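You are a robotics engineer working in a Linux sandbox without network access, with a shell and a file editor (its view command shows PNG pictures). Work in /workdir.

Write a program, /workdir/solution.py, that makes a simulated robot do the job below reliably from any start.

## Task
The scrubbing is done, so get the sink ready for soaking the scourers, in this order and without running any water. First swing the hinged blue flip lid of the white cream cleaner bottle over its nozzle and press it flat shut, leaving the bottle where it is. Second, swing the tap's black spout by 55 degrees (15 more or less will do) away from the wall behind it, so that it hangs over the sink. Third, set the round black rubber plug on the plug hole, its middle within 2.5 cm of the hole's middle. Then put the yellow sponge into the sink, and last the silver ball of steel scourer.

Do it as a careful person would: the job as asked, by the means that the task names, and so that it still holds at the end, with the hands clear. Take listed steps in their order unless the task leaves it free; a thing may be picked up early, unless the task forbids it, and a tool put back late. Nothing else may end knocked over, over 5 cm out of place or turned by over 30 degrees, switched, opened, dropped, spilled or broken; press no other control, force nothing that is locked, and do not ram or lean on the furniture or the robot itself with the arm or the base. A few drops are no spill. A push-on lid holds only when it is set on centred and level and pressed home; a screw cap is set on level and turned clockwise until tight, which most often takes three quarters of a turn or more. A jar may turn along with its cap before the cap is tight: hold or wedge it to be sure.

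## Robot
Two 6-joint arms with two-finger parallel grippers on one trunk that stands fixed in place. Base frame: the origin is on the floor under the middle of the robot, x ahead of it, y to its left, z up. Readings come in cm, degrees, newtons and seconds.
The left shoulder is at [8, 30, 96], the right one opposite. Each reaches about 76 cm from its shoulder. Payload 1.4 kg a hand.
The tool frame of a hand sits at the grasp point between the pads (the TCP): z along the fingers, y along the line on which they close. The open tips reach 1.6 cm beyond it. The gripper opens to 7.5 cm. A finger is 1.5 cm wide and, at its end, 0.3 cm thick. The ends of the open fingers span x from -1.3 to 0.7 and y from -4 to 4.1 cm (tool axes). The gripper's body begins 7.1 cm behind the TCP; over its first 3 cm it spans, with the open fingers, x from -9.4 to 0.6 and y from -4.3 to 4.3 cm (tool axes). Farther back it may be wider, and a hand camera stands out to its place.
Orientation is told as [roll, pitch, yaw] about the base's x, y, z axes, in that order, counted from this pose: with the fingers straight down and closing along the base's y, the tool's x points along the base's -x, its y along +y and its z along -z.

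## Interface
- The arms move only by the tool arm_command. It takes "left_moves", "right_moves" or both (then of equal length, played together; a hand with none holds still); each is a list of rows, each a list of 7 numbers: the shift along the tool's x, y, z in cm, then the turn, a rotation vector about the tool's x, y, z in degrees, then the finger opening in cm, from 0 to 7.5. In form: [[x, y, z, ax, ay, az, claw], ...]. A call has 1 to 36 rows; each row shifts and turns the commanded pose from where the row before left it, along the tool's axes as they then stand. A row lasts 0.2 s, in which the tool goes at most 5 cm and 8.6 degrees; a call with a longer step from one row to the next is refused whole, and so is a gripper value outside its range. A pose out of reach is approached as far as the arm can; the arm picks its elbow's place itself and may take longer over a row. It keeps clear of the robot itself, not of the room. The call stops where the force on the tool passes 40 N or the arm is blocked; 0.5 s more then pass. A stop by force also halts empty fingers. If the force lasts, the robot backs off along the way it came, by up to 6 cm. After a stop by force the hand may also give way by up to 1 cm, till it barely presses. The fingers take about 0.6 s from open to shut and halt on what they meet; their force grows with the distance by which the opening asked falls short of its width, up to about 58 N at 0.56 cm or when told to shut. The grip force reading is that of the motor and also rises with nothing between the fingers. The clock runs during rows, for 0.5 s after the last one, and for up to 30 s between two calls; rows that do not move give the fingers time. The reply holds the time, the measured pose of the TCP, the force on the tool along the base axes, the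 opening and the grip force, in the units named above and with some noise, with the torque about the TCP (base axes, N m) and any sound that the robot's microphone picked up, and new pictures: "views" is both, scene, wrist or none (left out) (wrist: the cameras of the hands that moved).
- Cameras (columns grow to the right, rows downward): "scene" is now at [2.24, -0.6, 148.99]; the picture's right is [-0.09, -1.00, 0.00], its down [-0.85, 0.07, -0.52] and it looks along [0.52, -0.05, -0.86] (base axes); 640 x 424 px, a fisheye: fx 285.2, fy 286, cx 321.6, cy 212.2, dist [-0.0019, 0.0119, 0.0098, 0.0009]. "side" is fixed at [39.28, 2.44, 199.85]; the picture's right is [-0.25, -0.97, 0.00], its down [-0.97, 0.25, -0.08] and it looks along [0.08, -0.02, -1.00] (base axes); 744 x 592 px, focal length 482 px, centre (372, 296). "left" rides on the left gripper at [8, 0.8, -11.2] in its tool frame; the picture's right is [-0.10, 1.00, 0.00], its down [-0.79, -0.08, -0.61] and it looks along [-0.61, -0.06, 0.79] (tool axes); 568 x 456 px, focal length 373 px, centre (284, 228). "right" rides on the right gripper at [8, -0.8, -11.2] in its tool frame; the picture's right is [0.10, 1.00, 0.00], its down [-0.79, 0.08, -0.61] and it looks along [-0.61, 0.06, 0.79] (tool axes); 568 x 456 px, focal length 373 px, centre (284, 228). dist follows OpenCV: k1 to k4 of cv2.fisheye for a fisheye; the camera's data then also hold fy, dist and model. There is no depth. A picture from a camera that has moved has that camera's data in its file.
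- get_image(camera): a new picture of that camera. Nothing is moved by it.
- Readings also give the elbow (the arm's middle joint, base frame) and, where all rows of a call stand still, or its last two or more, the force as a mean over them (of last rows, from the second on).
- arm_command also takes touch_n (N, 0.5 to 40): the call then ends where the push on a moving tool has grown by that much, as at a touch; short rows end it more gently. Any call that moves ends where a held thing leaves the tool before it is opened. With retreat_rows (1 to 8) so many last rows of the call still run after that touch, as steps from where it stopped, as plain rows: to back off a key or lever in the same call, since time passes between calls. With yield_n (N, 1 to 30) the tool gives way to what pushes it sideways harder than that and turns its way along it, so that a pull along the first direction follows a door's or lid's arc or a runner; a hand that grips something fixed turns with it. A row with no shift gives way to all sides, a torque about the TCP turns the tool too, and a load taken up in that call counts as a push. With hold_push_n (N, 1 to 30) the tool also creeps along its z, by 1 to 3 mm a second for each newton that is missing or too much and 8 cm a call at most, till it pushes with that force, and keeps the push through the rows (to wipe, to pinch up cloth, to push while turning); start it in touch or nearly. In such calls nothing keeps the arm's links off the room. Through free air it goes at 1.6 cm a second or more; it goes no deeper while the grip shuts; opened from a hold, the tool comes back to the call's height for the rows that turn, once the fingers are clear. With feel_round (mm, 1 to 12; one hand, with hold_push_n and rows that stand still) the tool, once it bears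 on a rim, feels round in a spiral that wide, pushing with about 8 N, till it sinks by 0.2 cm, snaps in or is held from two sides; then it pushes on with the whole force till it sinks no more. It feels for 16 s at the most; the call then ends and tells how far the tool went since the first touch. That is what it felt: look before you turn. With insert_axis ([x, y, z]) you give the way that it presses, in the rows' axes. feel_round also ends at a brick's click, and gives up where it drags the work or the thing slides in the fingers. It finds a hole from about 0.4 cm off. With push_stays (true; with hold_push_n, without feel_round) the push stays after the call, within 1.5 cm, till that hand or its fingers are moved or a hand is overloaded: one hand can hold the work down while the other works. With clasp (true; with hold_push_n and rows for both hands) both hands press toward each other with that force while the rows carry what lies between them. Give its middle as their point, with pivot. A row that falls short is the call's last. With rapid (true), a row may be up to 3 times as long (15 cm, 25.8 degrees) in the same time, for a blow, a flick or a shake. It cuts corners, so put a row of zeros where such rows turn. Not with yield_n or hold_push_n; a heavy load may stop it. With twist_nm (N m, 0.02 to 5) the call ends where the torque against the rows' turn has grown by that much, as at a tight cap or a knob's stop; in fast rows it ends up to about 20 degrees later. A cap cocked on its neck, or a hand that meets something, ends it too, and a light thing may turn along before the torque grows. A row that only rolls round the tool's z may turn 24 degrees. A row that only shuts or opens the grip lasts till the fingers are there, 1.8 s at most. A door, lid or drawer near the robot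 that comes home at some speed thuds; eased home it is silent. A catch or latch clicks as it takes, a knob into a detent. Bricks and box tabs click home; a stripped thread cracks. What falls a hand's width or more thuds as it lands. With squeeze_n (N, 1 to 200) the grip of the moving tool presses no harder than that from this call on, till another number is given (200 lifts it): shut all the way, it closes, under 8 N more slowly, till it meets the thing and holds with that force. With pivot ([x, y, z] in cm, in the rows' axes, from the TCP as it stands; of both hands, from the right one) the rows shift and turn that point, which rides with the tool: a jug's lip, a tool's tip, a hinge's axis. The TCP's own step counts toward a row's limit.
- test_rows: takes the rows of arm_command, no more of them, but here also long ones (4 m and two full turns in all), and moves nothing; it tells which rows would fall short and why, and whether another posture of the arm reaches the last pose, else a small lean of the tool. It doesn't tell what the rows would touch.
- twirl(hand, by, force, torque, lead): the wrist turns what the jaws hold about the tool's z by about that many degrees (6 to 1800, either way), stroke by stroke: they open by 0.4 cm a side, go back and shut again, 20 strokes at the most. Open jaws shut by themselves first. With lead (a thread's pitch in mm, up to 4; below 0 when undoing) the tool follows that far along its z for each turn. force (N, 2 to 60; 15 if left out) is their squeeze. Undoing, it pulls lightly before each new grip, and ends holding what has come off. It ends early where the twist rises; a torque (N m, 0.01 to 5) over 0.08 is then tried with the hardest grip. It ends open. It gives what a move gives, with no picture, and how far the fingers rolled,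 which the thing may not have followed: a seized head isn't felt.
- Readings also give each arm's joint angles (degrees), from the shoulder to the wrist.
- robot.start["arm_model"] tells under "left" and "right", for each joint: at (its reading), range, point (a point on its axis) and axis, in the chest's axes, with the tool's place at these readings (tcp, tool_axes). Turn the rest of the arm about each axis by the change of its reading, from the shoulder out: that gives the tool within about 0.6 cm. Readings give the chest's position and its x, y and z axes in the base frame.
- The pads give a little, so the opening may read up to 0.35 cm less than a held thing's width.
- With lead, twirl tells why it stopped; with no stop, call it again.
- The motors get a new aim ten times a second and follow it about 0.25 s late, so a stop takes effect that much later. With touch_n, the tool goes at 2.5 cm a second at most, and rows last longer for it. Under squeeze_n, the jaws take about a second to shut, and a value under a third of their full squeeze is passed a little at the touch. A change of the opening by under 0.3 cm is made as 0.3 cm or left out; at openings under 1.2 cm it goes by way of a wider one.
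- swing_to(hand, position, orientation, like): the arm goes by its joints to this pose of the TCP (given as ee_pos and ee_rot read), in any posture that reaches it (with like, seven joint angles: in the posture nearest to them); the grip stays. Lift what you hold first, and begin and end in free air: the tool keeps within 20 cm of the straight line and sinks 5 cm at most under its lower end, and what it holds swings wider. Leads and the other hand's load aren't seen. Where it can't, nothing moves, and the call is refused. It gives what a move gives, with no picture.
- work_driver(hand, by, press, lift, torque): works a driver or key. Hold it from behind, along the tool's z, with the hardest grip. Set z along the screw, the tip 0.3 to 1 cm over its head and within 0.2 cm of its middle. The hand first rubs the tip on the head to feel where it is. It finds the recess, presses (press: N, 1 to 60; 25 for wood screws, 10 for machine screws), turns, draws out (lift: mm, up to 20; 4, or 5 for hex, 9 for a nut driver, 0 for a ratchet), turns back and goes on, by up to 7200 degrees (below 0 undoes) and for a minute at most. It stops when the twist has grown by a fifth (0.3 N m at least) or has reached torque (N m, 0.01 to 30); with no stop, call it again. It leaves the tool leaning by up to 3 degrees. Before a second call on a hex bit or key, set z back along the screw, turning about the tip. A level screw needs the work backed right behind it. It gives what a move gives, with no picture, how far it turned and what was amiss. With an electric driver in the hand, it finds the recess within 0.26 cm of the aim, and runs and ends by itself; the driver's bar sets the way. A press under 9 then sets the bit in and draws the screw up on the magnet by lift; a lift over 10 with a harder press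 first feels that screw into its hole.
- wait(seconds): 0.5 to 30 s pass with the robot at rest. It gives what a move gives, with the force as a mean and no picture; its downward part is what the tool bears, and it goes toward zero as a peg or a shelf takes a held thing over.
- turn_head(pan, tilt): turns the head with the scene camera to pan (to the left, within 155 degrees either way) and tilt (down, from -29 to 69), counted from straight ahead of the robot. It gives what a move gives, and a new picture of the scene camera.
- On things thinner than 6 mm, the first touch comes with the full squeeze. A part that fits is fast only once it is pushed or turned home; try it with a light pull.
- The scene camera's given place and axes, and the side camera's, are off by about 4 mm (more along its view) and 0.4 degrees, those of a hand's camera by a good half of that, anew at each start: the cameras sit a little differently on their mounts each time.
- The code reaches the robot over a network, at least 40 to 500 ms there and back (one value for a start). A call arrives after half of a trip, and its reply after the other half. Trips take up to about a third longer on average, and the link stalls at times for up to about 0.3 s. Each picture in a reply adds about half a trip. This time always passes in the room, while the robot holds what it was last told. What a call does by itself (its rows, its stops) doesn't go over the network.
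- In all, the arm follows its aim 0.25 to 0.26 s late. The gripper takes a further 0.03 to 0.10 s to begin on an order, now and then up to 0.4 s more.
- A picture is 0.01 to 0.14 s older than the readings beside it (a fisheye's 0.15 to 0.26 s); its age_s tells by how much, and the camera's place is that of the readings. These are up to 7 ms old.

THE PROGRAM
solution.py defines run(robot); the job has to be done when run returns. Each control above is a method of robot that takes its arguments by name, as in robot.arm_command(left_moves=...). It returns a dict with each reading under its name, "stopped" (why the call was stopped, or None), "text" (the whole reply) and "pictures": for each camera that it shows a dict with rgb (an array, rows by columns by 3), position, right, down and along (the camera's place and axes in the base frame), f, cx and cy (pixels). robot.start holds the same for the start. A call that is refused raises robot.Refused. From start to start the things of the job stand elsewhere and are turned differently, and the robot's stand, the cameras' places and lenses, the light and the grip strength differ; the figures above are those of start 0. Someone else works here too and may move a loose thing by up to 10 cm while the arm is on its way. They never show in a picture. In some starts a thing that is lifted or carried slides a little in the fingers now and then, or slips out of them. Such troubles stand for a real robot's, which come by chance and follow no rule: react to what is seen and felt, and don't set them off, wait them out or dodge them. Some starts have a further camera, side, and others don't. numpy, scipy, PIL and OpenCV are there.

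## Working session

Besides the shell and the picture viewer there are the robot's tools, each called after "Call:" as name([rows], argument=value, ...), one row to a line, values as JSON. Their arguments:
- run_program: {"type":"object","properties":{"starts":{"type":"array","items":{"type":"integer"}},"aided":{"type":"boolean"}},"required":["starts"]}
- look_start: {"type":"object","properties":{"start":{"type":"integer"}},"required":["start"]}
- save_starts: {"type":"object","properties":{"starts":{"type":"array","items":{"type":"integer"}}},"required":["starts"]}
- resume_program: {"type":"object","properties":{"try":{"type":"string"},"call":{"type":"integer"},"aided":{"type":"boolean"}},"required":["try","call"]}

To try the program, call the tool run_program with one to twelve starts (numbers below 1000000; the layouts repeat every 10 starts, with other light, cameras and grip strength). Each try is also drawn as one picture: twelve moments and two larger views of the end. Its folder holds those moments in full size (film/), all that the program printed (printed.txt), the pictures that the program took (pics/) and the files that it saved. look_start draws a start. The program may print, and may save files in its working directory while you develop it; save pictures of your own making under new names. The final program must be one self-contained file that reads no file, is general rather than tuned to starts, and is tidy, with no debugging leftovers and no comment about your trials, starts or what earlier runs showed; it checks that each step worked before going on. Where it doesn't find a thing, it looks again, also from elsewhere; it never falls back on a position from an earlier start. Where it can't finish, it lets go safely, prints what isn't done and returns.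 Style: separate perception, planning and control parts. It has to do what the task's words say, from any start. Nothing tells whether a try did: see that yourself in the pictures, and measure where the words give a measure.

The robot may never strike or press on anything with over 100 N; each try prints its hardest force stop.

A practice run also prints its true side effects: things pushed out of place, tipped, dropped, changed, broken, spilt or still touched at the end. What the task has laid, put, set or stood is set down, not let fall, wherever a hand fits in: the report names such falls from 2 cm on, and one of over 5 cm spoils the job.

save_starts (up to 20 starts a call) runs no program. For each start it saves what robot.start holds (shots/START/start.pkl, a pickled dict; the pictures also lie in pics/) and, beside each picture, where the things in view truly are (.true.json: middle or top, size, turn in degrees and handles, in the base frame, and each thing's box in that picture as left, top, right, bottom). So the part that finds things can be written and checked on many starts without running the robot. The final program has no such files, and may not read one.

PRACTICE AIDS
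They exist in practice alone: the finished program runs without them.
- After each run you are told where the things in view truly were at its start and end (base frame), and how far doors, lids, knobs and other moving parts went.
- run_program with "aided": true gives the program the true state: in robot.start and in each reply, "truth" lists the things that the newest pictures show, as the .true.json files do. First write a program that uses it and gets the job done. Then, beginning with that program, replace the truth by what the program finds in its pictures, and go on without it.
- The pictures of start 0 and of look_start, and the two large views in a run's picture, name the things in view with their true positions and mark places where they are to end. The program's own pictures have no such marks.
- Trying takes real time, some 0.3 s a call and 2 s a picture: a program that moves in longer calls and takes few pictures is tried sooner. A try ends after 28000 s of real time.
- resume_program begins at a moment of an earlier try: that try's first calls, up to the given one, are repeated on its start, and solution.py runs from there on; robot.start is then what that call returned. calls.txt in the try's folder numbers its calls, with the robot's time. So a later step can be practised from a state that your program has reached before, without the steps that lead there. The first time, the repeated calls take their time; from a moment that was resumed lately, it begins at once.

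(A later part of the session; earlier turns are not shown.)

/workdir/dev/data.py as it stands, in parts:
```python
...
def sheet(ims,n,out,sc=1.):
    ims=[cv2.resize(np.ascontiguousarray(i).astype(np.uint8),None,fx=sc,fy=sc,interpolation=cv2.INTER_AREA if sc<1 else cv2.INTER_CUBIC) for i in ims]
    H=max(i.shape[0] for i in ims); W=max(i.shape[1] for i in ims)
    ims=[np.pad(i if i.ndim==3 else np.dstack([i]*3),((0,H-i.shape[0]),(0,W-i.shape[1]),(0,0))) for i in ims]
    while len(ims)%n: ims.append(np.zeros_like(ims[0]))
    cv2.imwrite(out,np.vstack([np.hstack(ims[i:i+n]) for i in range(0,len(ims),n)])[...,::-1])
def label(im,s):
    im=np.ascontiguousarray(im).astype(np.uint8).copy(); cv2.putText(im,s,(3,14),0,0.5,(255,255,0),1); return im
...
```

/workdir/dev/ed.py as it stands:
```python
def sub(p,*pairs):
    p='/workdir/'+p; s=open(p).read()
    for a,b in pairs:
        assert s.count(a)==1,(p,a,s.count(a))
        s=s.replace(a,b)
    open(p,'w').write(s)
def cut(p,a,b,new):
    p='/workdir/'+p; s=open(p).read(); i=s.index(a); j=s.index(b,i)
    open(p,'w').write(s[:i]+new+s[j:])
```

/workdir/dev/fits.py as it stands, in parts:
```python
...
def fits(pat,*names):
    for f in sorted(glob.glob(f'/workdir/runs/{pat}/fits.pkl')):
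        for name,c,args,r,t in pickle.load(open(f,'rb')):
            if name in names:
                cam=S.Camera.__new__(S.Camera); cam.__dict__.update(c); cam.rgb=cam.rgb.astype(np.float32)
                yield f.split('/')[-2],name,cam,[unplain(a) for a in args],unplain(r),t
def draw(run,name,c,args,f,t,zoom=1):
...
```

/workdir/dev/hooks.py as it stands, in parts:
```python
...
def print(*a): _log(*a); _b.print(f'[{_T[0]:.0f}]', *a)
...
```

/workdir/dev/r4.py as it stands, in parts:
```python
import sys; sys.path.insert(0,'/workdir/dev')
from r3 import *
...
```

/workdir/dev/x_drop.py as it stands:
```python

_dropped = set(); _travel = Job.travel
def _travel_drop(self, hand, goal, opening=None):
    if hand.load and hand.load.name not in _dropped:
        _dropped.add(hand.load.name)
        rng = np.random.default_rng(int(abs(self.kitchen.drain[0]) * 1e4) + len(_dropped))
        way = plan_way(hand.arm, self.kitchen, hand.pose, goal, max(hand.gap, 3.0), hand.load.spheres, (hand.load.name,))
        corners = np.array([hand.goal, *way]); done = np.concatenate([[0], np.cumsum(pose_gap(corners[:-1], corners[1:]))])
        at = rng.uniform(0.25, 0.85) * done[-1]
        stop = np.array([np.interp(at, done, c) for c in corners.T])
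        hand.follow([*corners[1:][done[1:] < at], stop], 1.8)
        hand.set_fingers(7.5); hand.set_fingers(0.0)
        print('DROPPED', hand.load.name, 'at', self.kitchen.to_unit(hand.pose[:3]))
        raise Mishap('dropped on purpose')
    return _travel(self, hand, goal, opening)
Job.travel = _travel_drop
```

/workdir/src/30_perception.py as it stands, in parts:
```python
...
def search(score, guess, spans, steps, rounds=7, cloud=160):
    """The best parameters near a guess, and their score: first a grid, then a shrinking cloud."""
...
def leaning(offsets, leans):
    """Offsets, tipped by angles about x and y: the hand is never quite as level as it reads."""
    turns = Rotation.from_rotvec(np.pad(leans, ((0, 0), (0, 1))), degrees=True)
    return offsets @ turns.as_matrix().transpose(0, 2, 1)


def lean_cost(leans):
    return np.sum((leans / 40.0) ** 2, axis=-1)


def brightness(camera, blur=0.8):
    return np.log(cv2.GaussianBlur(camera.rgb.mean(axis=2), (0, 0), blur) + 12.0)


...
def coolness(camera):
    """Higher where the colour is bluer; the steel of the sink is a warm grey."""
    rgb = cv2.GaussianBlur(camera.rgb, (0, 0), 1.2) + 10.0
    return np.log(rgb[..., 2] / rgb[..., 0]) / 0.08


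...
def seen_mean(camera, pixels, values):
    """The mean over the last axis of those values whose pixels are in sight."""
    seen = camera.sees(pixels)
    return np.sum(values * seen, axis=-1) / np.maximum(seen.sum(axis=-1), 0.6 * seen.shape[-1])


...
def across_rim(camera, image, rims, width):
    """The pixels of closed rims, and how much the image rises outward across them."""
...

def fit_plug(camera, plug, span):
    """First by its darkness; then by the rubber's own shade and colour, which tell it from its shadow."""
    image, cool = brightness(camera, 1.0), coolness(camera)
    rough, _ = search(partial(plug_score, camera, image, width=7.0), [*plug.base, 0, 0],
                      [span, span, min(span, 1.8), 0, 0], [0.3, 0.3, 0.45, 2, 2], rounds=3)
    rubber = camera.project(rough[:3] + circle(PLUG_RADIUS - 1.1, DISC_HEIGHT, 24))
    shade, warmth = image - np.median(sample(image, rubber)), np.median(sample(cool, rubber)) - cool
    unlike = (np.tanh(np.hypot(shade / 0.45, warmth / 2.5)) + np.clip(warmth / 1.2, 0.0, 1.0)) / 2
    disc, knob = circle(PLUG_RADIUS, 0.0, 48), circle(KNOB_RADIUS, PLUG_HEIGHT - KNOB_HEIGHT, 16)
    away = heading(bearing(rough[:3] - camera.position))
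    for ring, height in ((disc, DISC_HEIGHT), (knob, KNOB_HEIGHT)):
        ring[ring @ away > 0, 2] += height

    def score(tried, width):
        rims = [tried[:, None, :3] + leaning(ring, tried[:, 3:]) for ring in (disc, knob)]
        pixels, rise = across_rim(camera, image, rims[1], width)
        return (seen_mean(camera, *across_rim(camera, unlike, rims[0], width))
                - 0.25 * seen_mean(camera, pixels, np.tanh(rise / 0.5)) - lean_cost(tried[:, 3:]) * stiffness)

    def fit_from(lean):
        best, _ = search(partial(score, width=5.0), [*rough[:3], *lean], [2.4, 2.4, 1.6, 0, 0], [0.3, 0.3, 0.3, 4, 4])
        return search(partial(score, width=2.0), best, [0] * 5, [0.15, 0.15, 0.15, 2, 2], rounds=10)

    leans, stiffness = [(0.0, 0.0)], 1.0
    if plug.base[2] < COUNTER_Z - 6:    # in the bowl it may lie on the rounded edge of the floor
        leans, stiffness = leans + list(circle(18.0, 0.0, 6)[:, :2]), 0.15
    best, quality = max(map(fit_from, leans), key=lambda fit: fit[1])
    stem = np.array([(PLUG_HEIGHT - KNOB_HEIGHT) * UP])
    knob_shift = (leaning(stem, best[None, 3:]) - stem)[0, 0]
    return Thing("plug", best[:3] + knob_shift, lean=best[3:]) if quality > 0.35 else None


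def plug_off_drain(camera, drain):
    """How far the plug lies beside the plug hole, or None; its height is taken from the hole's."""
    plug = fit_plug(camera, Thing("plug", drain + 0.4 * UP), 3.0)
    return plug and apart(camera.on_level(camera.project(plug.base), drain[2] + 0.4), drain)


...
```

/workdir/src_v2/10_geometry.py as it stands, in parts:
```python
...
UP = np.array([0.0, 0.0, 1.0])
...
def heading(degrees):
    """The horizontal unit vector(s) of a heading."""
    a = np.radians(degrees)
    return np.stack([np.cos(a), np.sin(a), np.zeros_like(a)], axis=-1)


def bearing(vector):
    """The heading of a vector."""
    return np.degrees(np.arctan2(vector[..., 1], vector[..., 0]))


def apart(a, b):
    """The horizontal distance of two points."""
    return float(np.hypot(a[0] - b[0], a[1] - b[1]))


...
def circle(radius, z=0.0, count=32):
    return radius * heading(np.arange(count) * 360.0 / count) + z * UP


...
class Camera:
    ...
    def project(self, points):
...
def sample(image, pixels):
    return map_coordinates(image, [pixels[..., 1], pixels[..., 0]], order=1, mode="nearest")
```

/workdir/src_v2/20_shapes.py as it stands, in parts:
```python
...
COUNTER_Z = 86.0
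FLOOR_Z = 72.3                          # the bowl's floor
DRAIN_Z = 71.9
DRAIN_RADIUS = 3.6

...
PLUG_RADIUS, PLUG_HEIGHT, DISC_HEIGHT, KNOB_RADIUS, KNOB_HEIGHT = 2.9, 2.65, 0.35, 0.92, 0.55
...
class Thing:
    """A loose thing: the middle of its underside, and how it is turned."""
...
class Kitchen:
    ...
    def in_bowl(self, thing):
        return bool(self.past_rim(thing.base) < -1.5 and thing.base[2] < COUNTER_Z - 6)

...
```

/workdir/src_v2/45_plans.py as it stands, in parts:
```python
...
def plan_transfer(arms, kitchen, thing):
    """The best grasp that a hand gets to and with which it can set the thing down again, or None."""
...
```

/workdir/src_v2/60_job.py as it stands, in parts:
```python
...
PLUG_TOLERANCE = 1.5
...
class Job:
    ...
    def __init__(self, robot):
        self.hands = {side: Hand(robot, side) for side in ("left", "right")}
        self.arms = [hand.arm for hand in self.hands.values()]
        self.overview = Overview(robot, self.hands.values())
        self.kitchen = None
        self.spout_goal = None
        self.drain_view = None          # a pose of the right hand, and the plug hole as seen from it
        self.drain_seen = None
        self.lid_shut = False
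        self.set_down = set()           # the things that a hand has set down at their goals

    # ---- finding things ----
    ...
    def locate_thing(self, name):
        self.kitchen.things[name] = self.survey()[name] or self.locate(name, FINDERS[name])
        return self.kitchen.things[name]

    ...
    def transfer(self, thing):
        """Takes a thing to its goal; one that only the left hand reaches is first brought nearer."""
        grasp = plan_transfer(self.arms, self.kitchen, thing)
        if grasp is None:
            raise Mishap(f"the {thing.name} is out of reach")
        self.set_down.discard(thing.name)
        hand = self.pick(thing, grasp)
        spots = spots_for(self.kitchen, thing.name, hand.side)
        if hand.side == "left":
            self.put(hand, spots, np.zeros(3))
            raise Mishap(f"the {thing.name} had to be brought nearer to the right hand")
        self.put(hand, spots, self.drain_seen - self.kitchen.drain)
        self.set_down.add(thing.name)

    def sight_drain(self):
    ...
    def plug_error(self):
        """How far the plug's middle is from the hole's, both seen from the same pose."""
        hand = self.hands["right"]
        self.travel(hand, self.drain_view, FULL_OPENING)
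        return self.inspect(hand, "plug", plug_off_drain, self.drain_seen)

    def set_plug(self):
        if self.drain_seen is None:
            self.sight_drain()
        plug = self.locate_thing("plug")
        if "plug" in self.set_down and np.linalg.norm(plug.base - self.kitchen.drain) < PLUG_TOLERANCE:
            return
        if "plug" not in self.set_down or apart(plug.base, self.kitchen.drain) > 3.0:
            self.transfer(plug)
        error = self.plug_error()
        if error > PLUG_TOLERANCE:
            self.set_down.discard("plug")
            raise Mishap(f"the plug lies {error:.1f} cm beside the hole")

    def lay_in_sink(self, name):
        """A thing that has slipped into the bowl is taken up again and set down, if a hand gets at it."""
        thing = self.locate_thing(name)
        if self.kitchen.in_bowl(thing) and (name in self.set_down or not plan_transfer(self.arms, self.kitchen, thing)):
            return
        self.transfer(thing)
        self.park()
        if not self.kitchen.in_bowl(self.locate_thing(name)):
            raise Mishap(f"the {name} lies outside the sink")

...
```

View /workdir/tmp/m.png

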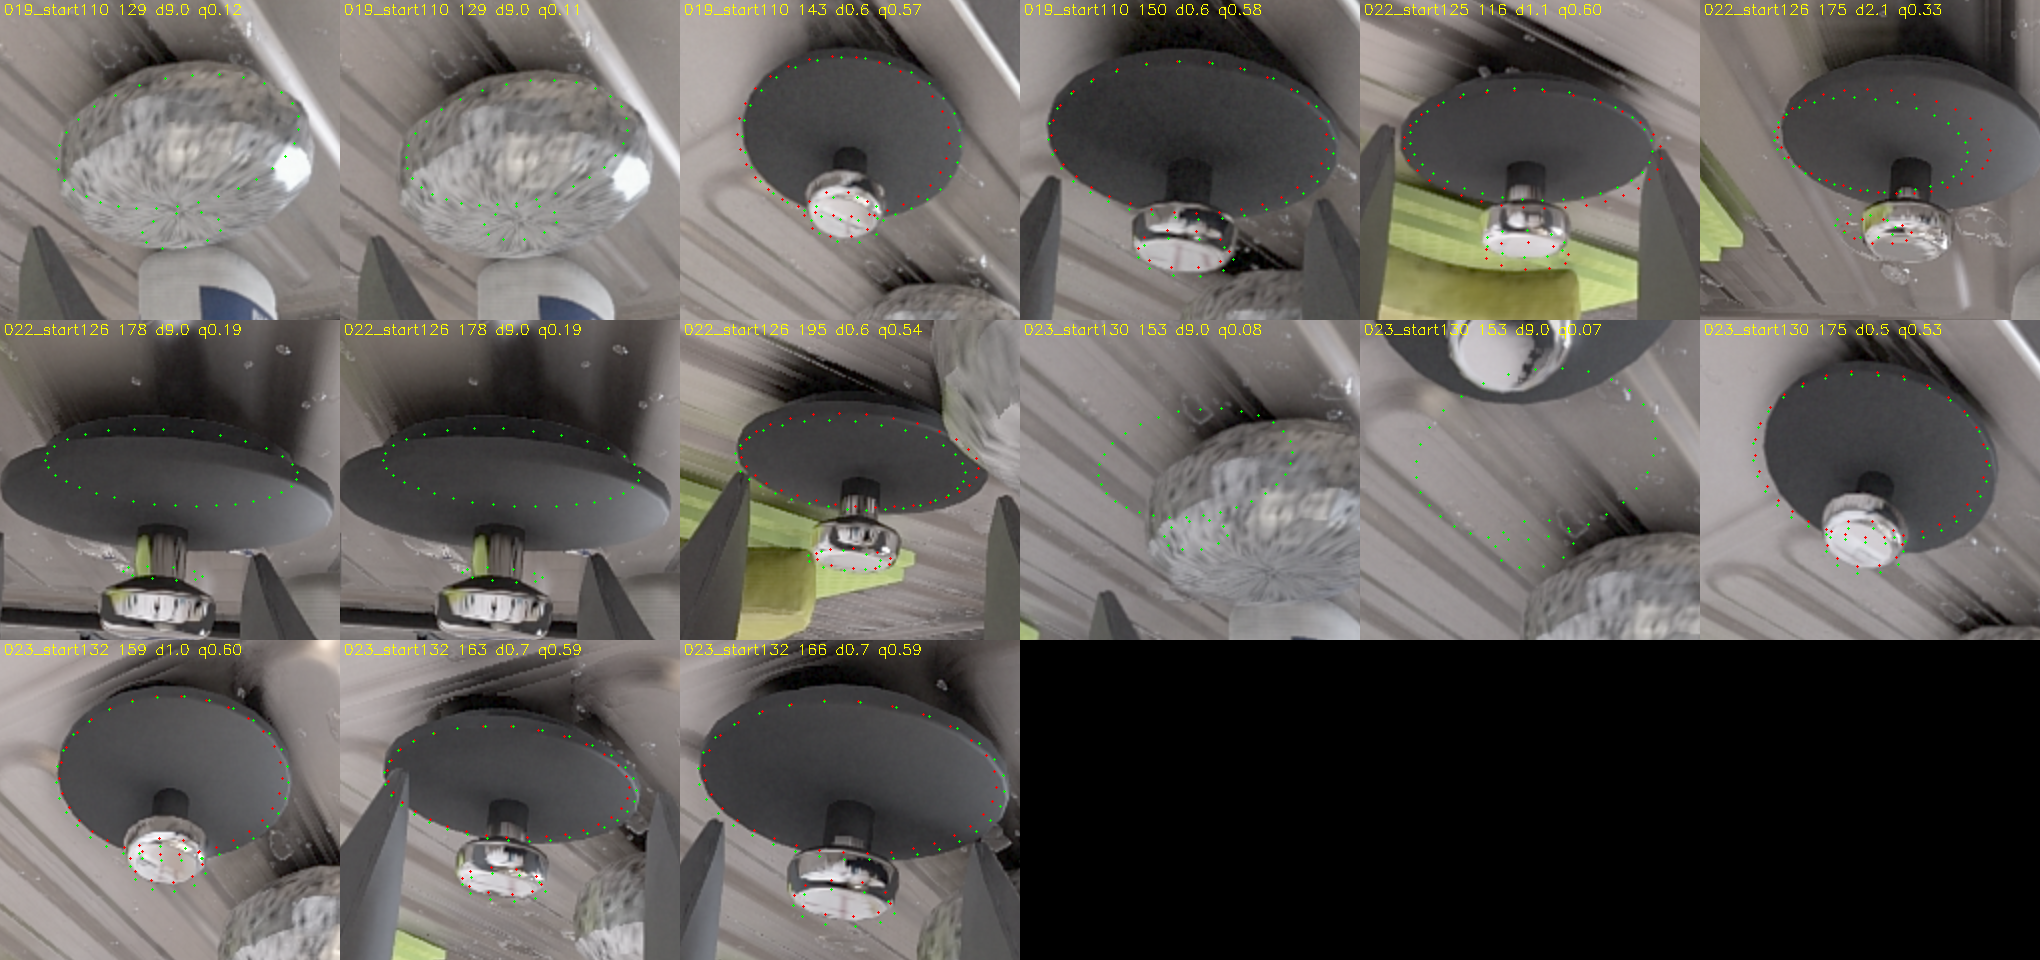

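```bash
cd /workdir; cat > tmp/e1.py <<'EOF'
import sys; sys.path.insert(0,'/workdir/dev')
from ed import *
cut('src/30_perception.py','def fit_plug(','def plug_off_drain','''def fit_plug(camera, plug, span):
    """First by its darkness; then by the rubber's own shade and colour, which tell it from its shadow.

    In the bowl it may lean on the rounded edge of the floor; the place given is the one under its knob.
    """
    image, cool, may_lean = brightness(camera, 1.0), coolness(camera), plug.base[2] < SUNK_Z
    rough, _ = search(partial(plug_score, camera, image, width=7.0), [*plug.base, 0, 0],
                      [span, span, min(span, 1.8), 0, 0], [0.3, 0.3, 0.45, 2, 2], rounds=3)
    rubber = camera.project(rough[:3] + circle(PLUG_RADIUS - 1.1, DISC_HEIGHT, 24))
    shade, warmth = image - np.median(sample(image, rubber)), np.median(sample(cool, rubber)) - cool
    unlike = (np.tanh(np.hypot(shade / 0.45, warmth / 2.5)) + np.clip(warmth / 1.2, 0.0, 1.0)) / 2
    disc, knob = circle(PLUG_RADIUS, 0.0, 48), circle(KNOB_RADIUS, PLUG_HEIGHT - KNOB_HEIGHT, 16)
    away = heading(bearing(rough[:3] - camera.position))
    for ring, height in ((disc, DISC_HEIGHT), (knob, KNOB_HEIGHT)):
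        ring[ring @ away > 0, 2] += height

    def score(tried, width):
        rims = [tried[:, None, :3] + leaning(ring, tried[:, 3:]) for ring in (disc, knob)]
        pixels, rise = across_rim(camera, image, rims[1], width)
        return (seen_mean(camera, *across_rim(camera, unlike, rims[0], width))
                - 0.1 * seen_mean(camera, pixels, np.tanh(rise / 0.5))
                - (0.15 if may_lean else 1.0) * lean_cost(tried[:, 3:]))

    def fit_from(lean):
        near, _ = search(partial(score, width=5.0), [*rough[:3], *lean], [2.4, 2.4, 1.6, 0, 0], [0.3, 0.3, 0.3, 4, 4])
        return search(partial(score, width=2.0), near, [0] * 5, [0.15, 0.15, 0.15, 2, 2], rounds=10)

    leans = [(0.0, 0.0), *circle(18.0, 0.0, 6 if may_lean else 0)[:, :2]]
    best, quality = max(map(fit_from, leans), key=lambda fit: fit[1])
    stem = np.array([(PLUG_HEIGHT - KNOB_HEIGHT) * UP])
    return Thing("plug", best[:3] + (leaning(stem, best[None, 3:]) - stem)[0, 0]) if quality > 0.35 else None


''')
sub('src/30_perception.py',('''    leans = [(0.0, 0.0), *circle(18.0, 0.0, 6 if may_lean else 0)[:, :2]]
''','''    leans = [(0.0, 0.0), *circle(18.0, 0.0, 6)[:, :2]] if may_lean else [(0.0, 0.0)]
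'''))
sub('src/20_shapes.py',('''DRAIN_Z = 71.9
''','''SUNK_Z = 80.0                           # what lies lower than this is down in the bowl
DRAIN_Z = 71.9
'''),('thing.base[2] < COUNTER_Z - 6','thing.base[2] < SUNK_Z'))
sub('src/60_job.py',('''        self.set_down = set()           # the things that a hand has set down at their goals
''','''        self.plug_set = False
'''),
('''        self.set_down.discard(thing.name)
''',''),
('''        self.set_down.add(thing.name)
''',''),
('''        if "plug" in self.set_down and np.linalg.norm(plug.base - self.kitchen.drain) < PLUG_TOLERANCE:
            return
        if "plug" not in self.set_down or apart(plug.base, self.kitchen.drain) > 3.0:
            self.transfer(plug)
        error = self.plug_error()
        if error > PLUG_TOLERANCE:
            self.set_down.discard("plug")
            raise''','''        if self.plug_set and np.linalg.norm(plug.base - self.kitchen.drain) < PLUG_TOLERANCE:
            return
        if not self.plug_set or apart(plug.base, self.kitchen.drain) > 3.0:
            self.plug_set = False
            self.transfer(plug)
            self.plug_set = True
        error = self.plug_error()
        if error > PLUG_TOLERANCE:
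            self.plug_set = False
            raise'''),
('''        """A thing that has slipped into the bowl is taken up again and set down, if a hand gets at it."""
        thing = self.locate_thing(name)
        if self.kitchen.in_bowl(thing) and (name in self.set_down or not plan_transfer(self.arms, self.kitchen, thing)):
''','''        thing = self.locate_thing(name)
        if self.kitchen.in_bowl(thing):
'''))
EOF
python tmp/e1.py; grep -n set_down src/*; ./build.sh dev/x_drop.py
```

```text
(no output)
```

Call:
run_program(starts=[130,132,134,135,137,139])

```text
start 130: the program ran to its end; ended at 323 s after 124 calls; force stops 0; side effects: sink plug was dropped, not set down; sink plug was let fall 17 cm into its place; picture: runs/024_start130/film.png
truly, at the start (base frame, cm): cream cleaner flip lid middle [44.8, 21.5, 108.2], turned to 120.0 degrees (shut 0.0, open 150.0); tap spout middle [77.8, -17.4, 110.6], turned to 55.0 degrees (shut -100.0, open 60.0); sink plug middle [40.7, 0.8, 87.5], turned -100.0 degrees; plug hole top [56.5, -23.7, 71.8], turned -90.0 degrees; sponge middle [58.3, 8.6, 88.0]; sink top [58.8, -23.8, 72.4], turned -90.0 degrees; steel scourer middle [37.5, 9.5, 87.7]; cream cleaner middle [41.5, 21.5, 96.3], turned -90.0 degrees; pan support middle [45.5, 44.9, 86.2], turned -90.0 degrees; sponge cloth middle [58.1, 7.6, 86.5], its own corners [[52.5, 16.7, 86.2], [51.9, -1.2, 86.2], [52.7, -1.0, 86.6], [53.3, 16.8, 86.6]], 53% lying open; oven knob middle [28.7, 37.5, 79.0], turned to 0.0 degrees (shut 0.0, open 240.0); belly pot middle [71.0, 44.9, 92.7], turned -138.0 degrees; pan support middle [71.0, 44.9, 86.2], turned -90.0 degrees; pot lid middle [71.0, 44.9, 99.5], turned -90.0 degrees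; back right ring knob middle [28.7, 61.5, 79.0], turned to 0.0 degrees (shut 0.0, open 160.0); cutlery holder middle [84.1, 10.4, 92.7], turned -93.0 degrees
truly, at the end (base frame, cm): cream cleaner flip lid middle [41.5, 21.5, 107.0], turned to -0.0 degrees (shut 0.0, open 150.0); tap spout middle [69.3, -11.5, 110.6], turned to 0.7 degrees (shut -100.0, open 60.0); sink plug middle [56.3, -23.8, 73.3], turned -127.0 degrees; plug hole top [56.5, -23.7, 71.8], turned -90.0 degrees; sponge middle [49.5, -16.3, 73.9]; sink top [58.8, -23.8, 72.4], turned -90.0 degrees; steel scourer middle [53.5, -33.1, 74.1]; small burner cap middle [45.5, 44.9, 86.4], turned -90.0 degrees; pan support middle [45.5, 44.9, 86.2], turned -90.0 degrees; cream cleaner middle [41.5, 21.5, 96.3], turned -90.0 degrees; oven knob middle [28.7, 37.5, 79.0], turned to 0.0 degrees (shut 0.0, open 240.0); front right ring knob middle [28.7, 69.0, 79.0], turned to 0.0 degrees (shut 0.0, open 160.0); pot lid middle [71.0, 44.9, 99.5], turned -90.0 degrees; belly pot middle [71.0, 44.9, 92.7], turned -138.0 degrees; pan support middle [45.5, 75.9, 86.2], turned -90.0 degrees; pan support middle [71.0, 44.9, 86.2], turned -90.0 degrees
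truly, parts that move: cream cleaner flip lid turns from 0 (shut) to 150 (open) degrees: 120 at the start, -0 to 120 on the way, -0 at the end; tap spout turns from -100 (shut) to 60 (open) degrees: 55 at the start, 0.6 to 55 on the way, 0.7 at the end; oven knob turns from 0 (shut) to 240 (open) degrees: 0 at the start, 0 to 0 on the way, 0 at the end; back right ring knob turns from 0 (shut) to 160 (open) degrees: 0 at the start, 0 to 0 on the way, 0 at the end; front right ring knob turns from 0 (shut) to 160 (open) degrees: 0 at the start, 0 to 0 on the way, 0 at the end; tap lever turns from 0 (shut) to 30 (open) degrees: 0 at the start, 0 to 0 on the way, 0 at the end; tap heat knob turns from 0 (shut) to 95 (open) degrees: -0 at the start, -0 to -0 on the way, -0 at the end; hand soap pump slides from 0 (shut) to 11 (open) mm: -0 at the start, -0 to -0 on the way, -0 at the end
[162] DROPPED plug at [-3.42  3.13 93.65]
[162] Starting the step anew: dropped on purpose
[263] DROPPED sponge at [-5.82  5.28 92.1 ]
[263] Starting the step anew: dropped on purpose
[310] DROPPED scourer at [-5.91 -0.98 94.4 ]
[310] Starting the step anew: dropped on purpose
[316] All done.

start 132: the program ran to its end; ended at 417 s after 174 calls; force stops 0; side effects: sink plug was dropped, not set down; sink plug was let fall 16 cm into its place; picture: runs/024_start132/film.png
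truly, at the start (base frame, cm): cream cleaner flip lid middle [49.8, 21.5, 108.2], turned to 120.0 degrees (shut 0.0, open 150.0); tap spout middle [82.8, -17.4, 110.6], turned to 55.0 degrees (shut -100.0, open 60.0); sink plug middle [44.0, 1.4, 87.5], turned -80.0 degrees; plug hole top [61.5, -23.7, 71.8], turned -90.0 degrees; sponge middle [63.3, 8.6, 88.0]; sink top [63.8, -23.8, 72.4], turned -90.0 degrees; steel scourer middle [42.5, 9.5, 87.7]; oven knob middle [33.7, 37.5, 79.0], turned to 0.0 degrees (shut 0.0, open 240.0); cream cleaner middle [46.5, 21.5, 96.3], turned -90.0 degrees; small burner cap middle [50.5, 44.9, 86.4], turned -90.0 degrees; pan support middle [50.5, 44.9, 86.2], turned -90.0 degrees; back right ring knob middle [33.7, 61.5, 79.0], turned to 0.0 degrees (shut 0.0, open 160.0); sponge cloth middle [63.1, 7.6, 86.5], its own corners [[57.5, 16.7, 86.2], [56.9, -1.2, 86.2], [57.7, -1.0, 86.6], [58.3, 16.8, 86.6]], 53% lying open; front right ring knob middle [33.7, 69.0, 79.0], turned to 0.0 degrees (shut 0.0, open 160.0); right sink cupboard door middle [37.3, -29.8, 46.4], turned to 0.0 degrees (shut 0.0, open 88.0)
truly, at the end (base frame, cm): cream cleaner flip lid middle [46.5, 21.5, 107.0], turned to -0.0 degrees (shut 0.0, open 150.0); tap spout middle [74.5, -11.7, 110.6], turned to 2.0 degrees (shut -100.0, open 60.0); sink plug middle [61.6, -23.5, 73.6], turned -101.0 degrees; sponge middle [60.3, -17.5, 74.8]; steel scourer middle [51.4, -15.6, 74.5]; cream cleaner middle [46.5, 21.5, 96.3], turned -90.0 degrees; small burner cap middle [50.5, 44.9, 86.4], turned -90.0 degrees; pan support middle [50.5, 44.9, 86.2], turned -90.0 degrees; oven knob middle [33.7, 37.5, 79.0], turned to 0.0 degrees (shut 0.0, open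 240.0); back right ring knob middle [33.7, 61.5, 79.0], turned to 0.0 degrees (shut 0.0, open 160.0); front right ring knob middle [33.7, 69.0, 79.0], turned to 0.0 degrees (shut 0.0, open 160.0); large burner cap middle [50.5, 75.9, 86.4], turned -90.0 degrees; pan support middle [50.5, 75.9, 86.2], turned -90.0 degrees
truly, parts that move: cream cleaner flip lid turns from 0 (shut) to 150 (open) degrees: 120 at the start, -0 to 120 on the way, -0 at the end; tap spout turns from -100 (shut) to 60 (open) degrees: 55 at the start, 2 to 55 on the way, 2 at the end; oven knob turns from 0 (shut) to 240 (open) degrees: 0 at the start, 0 to 0 on the way, 0 at the end; back right ring knob turns from 0 (shut) to 160 (open) degrees: 0 at the start, 0 to 0 on the way, 0 at the end; front right ring knob turns from 0 (shut) to 160 (open) degrees: 0 at the start, 0 to 0 on the way, 0 at the end; right sink cupboard door turns from 0 (shut) to 88 (open) degrees: 0 at the start, 0 to 0 on the way, 0 at the end; tap heat knob turns from 0 (shut) to 95 (open) degrees: -0 at the start, -0 to -0 on the way, -0 at the end; tap lever turns from 0 (shut) to 30 (open) degrees: 0 at the start, 0 to 0 on the way, 0 at the end
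[162] DROPPED plug at [-1.29 -0.88 92.62]
[162] Starting the step anew: dropped on purpose
[270] DROPPED sponge at [-2.68  2.83 88.91]
[270] Starting the step anew: dropped on purpose
[317] DROPPED scourer at [-11.99   6.51  92.93]
[317] Starting the step anew: dropped on purpose
[362] Starting the step anew: the plug is in none of the pictures
[400] All done.

start 134: the program ran to its end; ended at 321 s after 174 calls; force stops 0; side effects: sink plug tipped; sink plug was dropped, not set down; picture: runs/024_start134/film.png
truly, at the start (base frame, cm): cream cleaner flip lid middle [44.8, 21.5, 108.2], turned to 120.0 degrees (shut 0.0, open 150.0); tap spout middle [77.8, -17.4, 110.6], turned to 55.0 degrees (shut -100.0, open 60.0); sink plug middle [48.1, 9.7, 87.5], turned 92.0 degrees; plug hole top [56.5, -23.7, 71.8], turned -90.0 degrees; sponge middle [58.3, 8.6, 88.0]; sink top [58.8, -23.8, 72.4], turned -90.0 degrees; steel scourer middle [37.5, 9.5, 87.7]; cream cleaner middle [41.5, 21.5, 96.3], turned -90.0 degrees; pan support middle [45.5, 44.9, 86.2], turned -90.0 degrees; sponge cloth middle [58.1, 7.6, 86.5], its own corners [[52.5, 16.7, 86.2], [51.9, -1.2, 86.2], [52.7, -1.0, 86.6], [53.3, 16.8, 86.6]], 53% lying open; oven knob middle [28.7, 37.5, 79.0], turned to 0.0 degrees (shut 0.0, open 240.0); pan support middle [71.0, 44.9, 86.2], turned -90.0 degrees; belly pot middle [71.0, 44.9, 92.7], turned -138.0 degrees; pot lid middle [71.0, 44.9, 99.5], turned -90.0 degrees; back right ring knob middle [28.7, 61.5, 79.0], turned to 0.0 degrees (shut 0.0, open 160.0); cutlery holder middle [84.1, 10.4, 92.7], turned -93.0 degrees
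truly, at the end (base frame, cm): cream cleaner flip lid middle [41.5, 21.5, 107.0], turned to -0.0 degrees (shut 0.0, open 150.0); tap spout middle [69.4, -11.7, 110.6], turned to 1.7 degrees (shut -100.0, open 60.0); sink plug middle [50.6, -35.8, 74.2], turned -132.0 degrees; plug hole top [56.5, -23.7, 71.8], turned -90.0 degrees; sponge middle [58.3, 8.6, 88.0]; sink top [58.8, -23.8, 72.4], turned -90.0 degrees; steel scourer middle [37.5, 9.5, 87.7]; small burner cap middle [45.5, 44.9, 86.4], turned -90.0 degrees; pan support middle [45.5, 44.9, 86.2], turned -90.0 degrees; cream cleaner middle [41.5, 21.5, 96.3], turned -90.0 degrees; oven knob middle [28.7, 37.5, 79.0], turned to 0.0 degrees (shut 0.0, open 240.0); front right ring knob middle [28.7, 69.0, 79.0], turned to 0.0 degrees (shut 0.0, open 160.0); pot lid middle [71.0, 44.9, 99.5], turned -90.0 degrees; belly pot middle [71.0, 44.9, 92.7], turned -138.0 degrees; pan support middle [45.5, 75.9, 86.2], turned -90.0 degrees; pan support middle [71.0, 44.9, 86.2], turned -90.0 degrees
truly, parts that move: cream cleaner flip lid turns from 0 (shut) to 150 (open) degrees: 120 at the start, -0 to 120 on the way, -0 at the end; tap spout turns from -100 (shut) to 60 (open) degrees: 55 at the start, 1.7 to 55 on the way, 1.7 at the end; oven knob turns from 0 (shut) to 240 (open) degrees: 0 at the start, 0 to 0 on the way, 0 at the end; back right ring knob turns from 0 (shut) to 160 (open) degrees: 0 at the start, 0 to 0 on the way, 0 at the end; front right ring knob turns from 0 (shut) to 160 (open) degrees: 0 at the start, 0 to 0 on the way, 0 at the end; tap lever turns from 0 (shut) to 30 (open) degrees: 0 at the start, 0 to 0 on the way, 0 at the end; tap heat knob turns from 0 (shut) to 95 (open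) degrees: -0 at the start, -0 to -0 on the way, -0 at the end; hand soap pump slides from 0 (shut) to 11 (open) mm: -0 at the start, -0 to -0 on the way, -0 at the end
[139] DROPPED plug at [-10.87  19.72  94.15]
[139] Starting the step anew: dropped on purpose
[163] Starting the step anew: the plug is out of reach
[188] Starting the step anew: the plug is out of reach
[212] Starting the step anew: the plug is out of reach
[237] Starting the step anew: the plug is out of reach
[263] Starting the step anew: the plug is out of reach
[290] Starting the step anew: the plug is out of reach
[315] Starting the step anew: the plug is out of reach
[321] Not done: set the plug on the plug hole; put the sponge into the sink; put the steel scourer into the sink

start 135: the program ran to its end; ended at 331 s after 144 calls; force stops 0; side effects: sink plug was dropped, not set down; sink plug was let fall 8 cm into its place; picture: runs/024_start135/film.png
truly, at the start (base frame, cm): cream cleaner flip lid middle [49.8, 16.5, 108.2], turned to 120.0 degrees (shut 0.0, open 150.0); tap spout middle [82.8, -22.4, 110.6], turned to 55.0 degrees (shut -100.0, open 60.0); sink plug middle [52.0, 0.7, 87.5], turned -143.0 degrees; plug hole top [61.5, -28.8, 71.8], turned -90.0 degrees; sponge middle [63.3, 3.6, 88.0]; sink top [63.8, -28.8, 72.4], turned -90.0 degrees; steel scourer middle [42.5, 4.5, 87.7]; oven knob middle [33.7, 32.5, 79.0], turned to 0.0 degrees (shut 0.0, open 240.0); small burner cap middle [50.5, 39.9, 86.4], turned -90.0 degrees; pan support middle [50.5, 39.9, 86.2], turned -90.0 degrees; cream cleaner middle [46.5, 16.5, 96.3], turned -90.0 degrees; sponge cloth middle [63.1, 2.6, 86.5], its own corners [[57.5, 11.7, 86.2], [56.9,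 -6.2, 86.2], [57.7, -6.0, 86.6], [58.3, 11.8, 86.6]], 53% lying open; belly pot middle [76.0, 39.9, 92.7], turned -138.0 degrees; pan support middle [76.0, 39.9, 86.2], turned -90.0 degrees; pot lid middle [76.0, 39.9, 99.5], turned -90.0 degrees; right sink cupboard door middle [37.3, -34.8, 46.4], turned to 0.0 degrees (shut 0.0, open 88.0)
truly, at the end (base frame, cm): cream cleaner flip lid middle [46.5, 16.5, 107.0], turned to -0.0 degrees (shut 0.0, open 150.0); tap spout middle [74.6, -16.9, 110.6], turned to 3.2 degrees (shut -100.0, open 60.0); sink plug middle [61.4, -28.9, 73.3], turned -33.0 degrees; plug hole top [61.5, -28.8, 71.8], turned -90.0 degrees; sponge middle [53.8, -29.3, 73.9]; sink top [63.8, -28.8, 72.4], turned -90.0 degrees; steel scourer middle [53.9, -17.0, 74.5]; small burner cap middle [50.5, 39.9, 86.4], turned -90.0 degrees; pan support middle [50.5, 39.9, 86.2], turned -90.0 degrees; oven knob middle [33.7, 32.5, 79.0], turned to 0.0 degrees (shut 0.0, open 240.0); back right ring knob middle [33.7, 56.5, 79.0], turned to 0.0 degrees (shut 0.0, open 160.0); cream cleaner middle [46.5, 16.5, 96.3], turned -90.0 degrees; front right ring knob middle [33.7, 64.0, 79.0], turned to 0.0 degrees (shut 0.0, open 160.0); pan support middle [50.5, 70.9, 86.2], turned -90.0 degrees; front left ring knob middle [33.7, 71.5, 79.0], turned to 0.0 degrees (shut 0.0, open 160.0)
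truly, parts that move: cream cleaner flip lid turns from 0 (shut) to 150 (open) degrees: 120 at the start, -0 to 120 on the way, -0 at the end; tap spout turns from -100 (shut) to 60 (open) degrees: 55 at the start, 3.2 to 55 on the way, 3.2 at the end; oven knob turns from 0 (shut) to 240 (open) degrees: 0 at the start, 0 to 0 on the way, 0 at the end; right sink cupboard door turns from 0 (shut) to 88 (open) degrees: 0 at the start, 0 to 0 on the way, 0 at the end; tap lever turns from 0 (shut) to 30 (open) degrees: 0 at the start, 0 to 0 on the way, 0 at the end; tap heat knob turns from 0 (shut) to 95 (open) degrees: -0 at the start, -0 to -0 on the way, -0 at the end; back right ring knob turns from 0 (shut) to 160 (open) degrees: 0 at the start, 0 to 0 on the way, 0 at the end; front right ring knob turns from 0 (shut) to 160 (open) degrees: 0 at the start, 0 to 0 on the way, 0 at the end
[151] DROPPED plug at [-4.01 -1.86 85.09]
[151] Starting the step anew: dropped on purpose
[249] DROPPED sponge at [-8.47  3.79 92.04]
[249] Starting the step anew: dropped on purpose
[305] DROPPED scourer at [-7.25  3.41 92.91]
[305] Starting the step anew: dropped on purpose
[312] All done.

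start 137: the program ran to its end; ended at 342 s after 174 calls; force stops 0; side effects: sink plug tipped; sink plug was dropped, not set down; picture: runs/024_start137/film.png
truly, at the start (base frame, cm): cream cleaner flip lid middle [44.8, 21.5, 108.2], turned to 120.0 degrees (shut 0.0, open 150.0); tap spout middle [77.8, -17.4, 110.6], turned to 55.0 degrees (shut -100.0, open 60.0); sink plug middle [39.7, 1.8, 87.5], turned 8.0 degrees; plug hole top [56.5, -23.7, 71.8], turned -90.0 degrees; sponge middle [58.3, 8.6, 88.0]; sink top [58.8, -23.8, 72.4], turned -90.0 degrees; steel scourer middle [37.5, 9.5, 87.7]; cream cleaner middle [41.5, 21.5, 96.3], turned -90.0 degrees; small burner cap middle [45.5, 44.9, 86.4], turned -90.0 degrees; pan support middle [45.5, 44.9, 86.2], turned -90.0 degrees; sponge cloth middle [58.1, 7.6, 86.5], its own corners [[52.5, 16.7, 86.2], [51.9, -1.2, 86.2], [52.7, -1.0, 86.6], [53.3, 16.8, 86.6]], 53% lying open; oven knob middle [28.7, 37.5, 79.0], turned to 0.0 degrees (shut 0.0, open 240.0); pan support middle [71.0, 44.9, 86.2], turned -90.0 degrees; belly pot middle [71.0, 44.9, 92.7], turned -138.0 degrees; pot lid middle [71.0, 44.9, 99.5], turned -90.0 degrees; back right ring knob middle [28.7, 61.5, 79.0], turned to 0.0 degrees (shut 0.0, open 160.0)
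truly, at the end (base frame, cm): cream cleaner flip lid middle [41.5, 21.5, 107.0], turned to -0.0 degrees (shut 0.0, open 150.0); tap spout middle [69.5, -11.8, 110.6], turned to 2.6 degrees (shut -100.0, open 60.0); sink plug middle [55.4, -33.2, 74.0], turned 77.0 degrees; plug hole top [56.5, -23.7, 71.8], turned -90.0 degrees; sponge middle [58.3, 8.6, 88.0]; sink top [58.8, -23.8, 72.4], turned -90.0 degrees; steel scourer middle [37.5, 9.5, 87.7]; small burner cap middle [45.5, 44.9, 86.4], turned -90.0 degrees; cream cleaner middle [41.5, 21.5, 96.3], turned -90.0 degrees; pan support middle [45.5, 44.9, 86.2], turned -90.0 degrees; oven knob middle [28.7, 37.5, 79.0], turned to 0.0 degrees (shut 0.0, open 240.0); back right ring knob middle [28.7, 61.5, 79.0], turned to 0.0 degrees (shut 0.0, open 160.0); front right ring knob middle [28.7, 69.0, 79.0], turned to 0.0 degrees (shut 0.0, open 160.0); pot lid middle [71.0, 44.9, 99.5], turned -90.0 degrees; large burner cap middle [45.5, 75.9, 86.4], turned -90.0 degrees; pan support middle [45.5, 75.9, 86.2], turned -90.0 degrees
truly, parts that move: cream cleaner flip lid turns from 0 (shut) to 150 (open) degrees: 120 at the start, -0 to 120 on the way, -0 at the end; tap spout turns from -100 (shut) to 60 (open) degrees: 55 at the start, 2.6 to 55 on the way, 2.6 at the end; oven knob turns from 0 (shut) to 240 (open) degrees: 0 at the start, 0 to 0 on the way, 0 at the end; back right ring knob turns from 0 (shut) to 160 (open) degrees: 0 at the start, 0 to 0 on the way, 0 at the end; front right ring knob turns from 0 (shut) to 160 (open) degrees: 0 at the start, 0 to 0 on the way, 0 at the end; tap lever turns from 0 (shut) to 30 (open) degrees: 0 at the start, 0 to 0 on the way, 0 at the end; tap heat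 knob turns from 0 (shut) to 95 (open) degrees: -0 at the start, -0 to -0 on the way, -0 at the end; hand soap pump slides from 0 (shut) to 11 (open) mm: -0 at the start, -0 to -0 on the way, -0 at the end
[153] DROPPED plug at [-9.38  1.68 89.9 ]
[153] Starting the step anew: dropped on purpose
[177] Starting the step anew: the plug is out of reach
[203] Starting the step anew: the plug is out of reach
[230] Starting the step anew: the plug is out of reach
[256] Starting the step anew: the plug is out of reach
[282] Starting the step anew: the plug is out of reach
[309] Starting the step anew: the plug is out of reach
[336] Starting the step anew: the plug is out of reach
[342] Not done: set the plug on the plug hole; put the sponge into the sink; put the steel scourer into the sink

start 139: the program ran to its end; ended at 613 s after 251 calls; force stops 0; side effects: none; picture: runs/024_start139/film.png
truly, at the start (base frame, cm): cream cleaner flip lid middle [49.8, 26.5, 108.2], turned to 120.0 degrees (shut 0.0, open 150.0); tap spout middle [82.8, -12.4, 110.6], turned to 55.0 degrees (shut -100.0, open 60.0); sink plug middle [48.6, 9.3, 87.5], turned -105.0 degrees; plug hole top [61.5, -18.7, 71.8], turned -90.0 degrees; sponge middle [63.3, 13.6, 88.0]; sink top [63.8, -18.8, 72.4], turned -90.0 degrees; steel scourer middle [42.5, 14.5, 87.7]; oven knob middle [33.7, 42.5, 79.0], turned to 0.0 degrees (shut 0.0, open 240.0); pan support middle [50.5, 49.9, 86.2], turned -90.0 degrees; cream cleaner middle [46.5, 26.5, 96.3], turned -90.0 degrees; sponge cloth middle [63.1, 12.6, 86.5], its own corners [[57.5, 21.7, 86.2], [56.9, 3.8, 86.2], [57.7, 4.0, 86.6], [58.3, 21.8, 86.6]], 53% lying open; belly pot middle [76.0, 49.9, 92.7],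 turned -138.0 degrees; pan support middle [76.0, 49.9, 86.2], turned -90.0 degrees; pot lid middle [76.0, 49.9, 99.5], turned -90.0 degrees; right sink cupboard door middle [37.3, -24.8, 46.4], turned to 0.0 degrees (shut 0.0, open 88.0)
truly, at the end (base frame, cm): cream cleaner flip lid middle [46.5, 26.5, 107.0], turned to -0.0 degrees (shut 0.0, open 150.0); tap spout middle [74.6, -7.0, 110.6], turned to 3.7 degrees (shut -100.0, open 60.0); sponge middle [61.0, -14.9, 75.3]; steel scourer middle [53.1, -22.6, 74.3]; cream cleaner middle [46.5, 26.5, 96.3], turned -90.0 degrees; oven knob middle [33.7, 42.5, 79.0], turned to 0.0 degrees (shut 0.0, open 240.0); small burner cap middle [50.5, 49.9, 86.4], turned -90.0 degrees; pan support middle [50.5, 49.9, 86.2], turned -90.0 degrees; back right ring knob middle [33.7, 66.5, 79.0], turned to 0.0 degrees (shut 0.0, open 160.0); front right ring knob middle [33.7, 74.0, 79.0], turned to 0.0 degrees (shut 0.0, open 160.0)
truly, parts that move: cream cleaner flip lid turns from 0 (shut) to 150 (open) degrees: 120 at the start, -0 to 120 on the way, -0 at the end; tap spout turns from -100 (shut) to 60 (open) degrees: 55 at the start, 3.7 to 55 on the way, 3.7 at the end; oven knob turns from 0 (shut) to 240 (open) degrees: 0 at the start, 0 to 0 on the way, 0 at the end; right sink cupboard door turns from 0 (shut) to 88 (open) degrees: 0 at the start, 0 to 0 on the way, 0 at the end; back right ring knob turns from 0 (shut) to 160 (open) degrees: 0 at the start, 0 to 0 on the way, 0 at the end; front right ring knob turns from 0 (shut) to 160 (open) degrees: 0 at the start, 0 to 0 on the way, 0 at the end; tap heat knob turns from 0 (shut) to 95 (open) degrees: -0 at the start, -0 to -0 on the way, -0 at the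 end; tap lever turns from 0 (shut) to 30 (open) degrees: 0 at the start, 0 to 0 on the way, 0 at the end
[178] DROPPED plug at [-9.54  3.11 90.64]
[178] Starting the step anew: dropped on purpose
[288] DROPPED sponge at [-10.61   4.53  98.47]
[288] Starting the step anew: dropped on purpose
[337] DROPPED scourer at [-11.53   4.29  92.87]
[337] Starting the step anew: dropped on purpose
[370] Starting the step anew: the plug is in none of the pictures
[403] Starting the step anew: the plug is in none of the pictures
[436] Starting the step anew: the plug is in none of the pictures
[469] Starting the step anew: the plug is in none of the pictures
[501] Starting the step anew: the plug is in none of the pictures
[534] Starting the step anew: the plug is in none of the pictures
[568] Starting the step anew: the plug is in none of the pictures
[600] Starting the step anew: the plug is in none of the pictures
[606] Not done: set the plug on the plug hole
```

```bash
cd /workdir; for s in 134 137; do grep -n "find_plug\|plan_transfer\|DROPPED" runs/024_start$s/log.txt | sed -n 4,14p | cut -c1-150; done; grep -n "DROPPED plug" -A48 runs/024_start139/log.txt | grep "plug\|transfer" | cut -c1-150;  python - <<'EOF'
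import sys; sys.path.insert(0,'/workdir/dev')
from fits import *
ims=[]
for p,lo,hi in (('024_start134',140,165),('024_start137',154,178)):
    for x in fits(p,'find_plug'):
        if lo<=x[5]<=hi:
            im=draw(*x); c=x[2]
            ims.append(label(cv2.resize(im,(640,424)),f'{x[0]} {x[5]:.0f} {x[4] and x[4].base}'))
print(len(ims)); sheet(ims[-12:],4,'/workdir/tmp/m.png',0.75)
EOF
```

```text
65:  [111] plan_transfer -> Grasp(side='right', yaw=27.314639491725053, tilt=39) q=[]
80:DROPPED plug at [-10.87  19.72  94.15]
84:  [146] find_plug -> None q=[]
87:  [146] find_plug -> None q=[]
88:  [146] find_plug -> None q=[]
89:  [146] find_plug -> None q=[]
90:  [146] find_plug -> None q=[]
93:  [158] find_plug -> None q=[]
96:  [163] find_plug -> [ 81.79 -25.89  86.  ] yaw 0 q=[]
97:  [163] plan_transfer -> None q=[]
100:  [168] find_plug -> None q=[]
66:  [121] plan_transfer -> Grasp(side='right', yaw=59.31964313653029, tilt=33) q=[]
81:DROPPED plug at [-9.38  1.68 89.9 ]
85:  [160] find_plug -> None q=[]
88:  [160] find_plug -> None q=[]
89:  [160] find_plug -> None q=[]
90:  [160] find_plug -> None q=[]
91:  [160] find_plug -> None q=[]
94:  [173] find_plug -> None q=[]
97:  [177] find_plug -> [ 76.08 -23.83  86.  ] yaw 0 q=[]
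98:  [177] plan_transfer -> None q=[]
101:  [183] find_plug -> None q=[]
79:DROPPED plug at [-9.54  3.11 90.64]
83-  [185] find_plug -> [56.92 -5.07 72.3 ] yaw 0 q=[]
87-  [185] plan_transfer -> Grasp(side='right', yaw=56.060153200023166, tilt=45) q=[]
90-  [196] fit_plug -> [56.07 -5.49 72.59] yaw 0 q=[0.64, 0.46]
92-  [201] fit_plug -> [56.28 -5.61 72.61] yaw 0 q=[0.31, 0.24]
94-  [205] fit_plug -> [56.9  -4.33 72.01] yaw 0 q=[0.59, 0.39]
107-  [234] fit_plug -> [ 61.74 -18.25  71.24] yaw 0 q=[0.7, 0.53]
109-  [242] find_plug -> [ 62.64 -18.99  72.3 ] yaw 0 q=[]
113-  [242] plan_transfer -> Grasp(side='right', yaw=np.float64(31.950839703650615), tilt=54) q=[]
14
```

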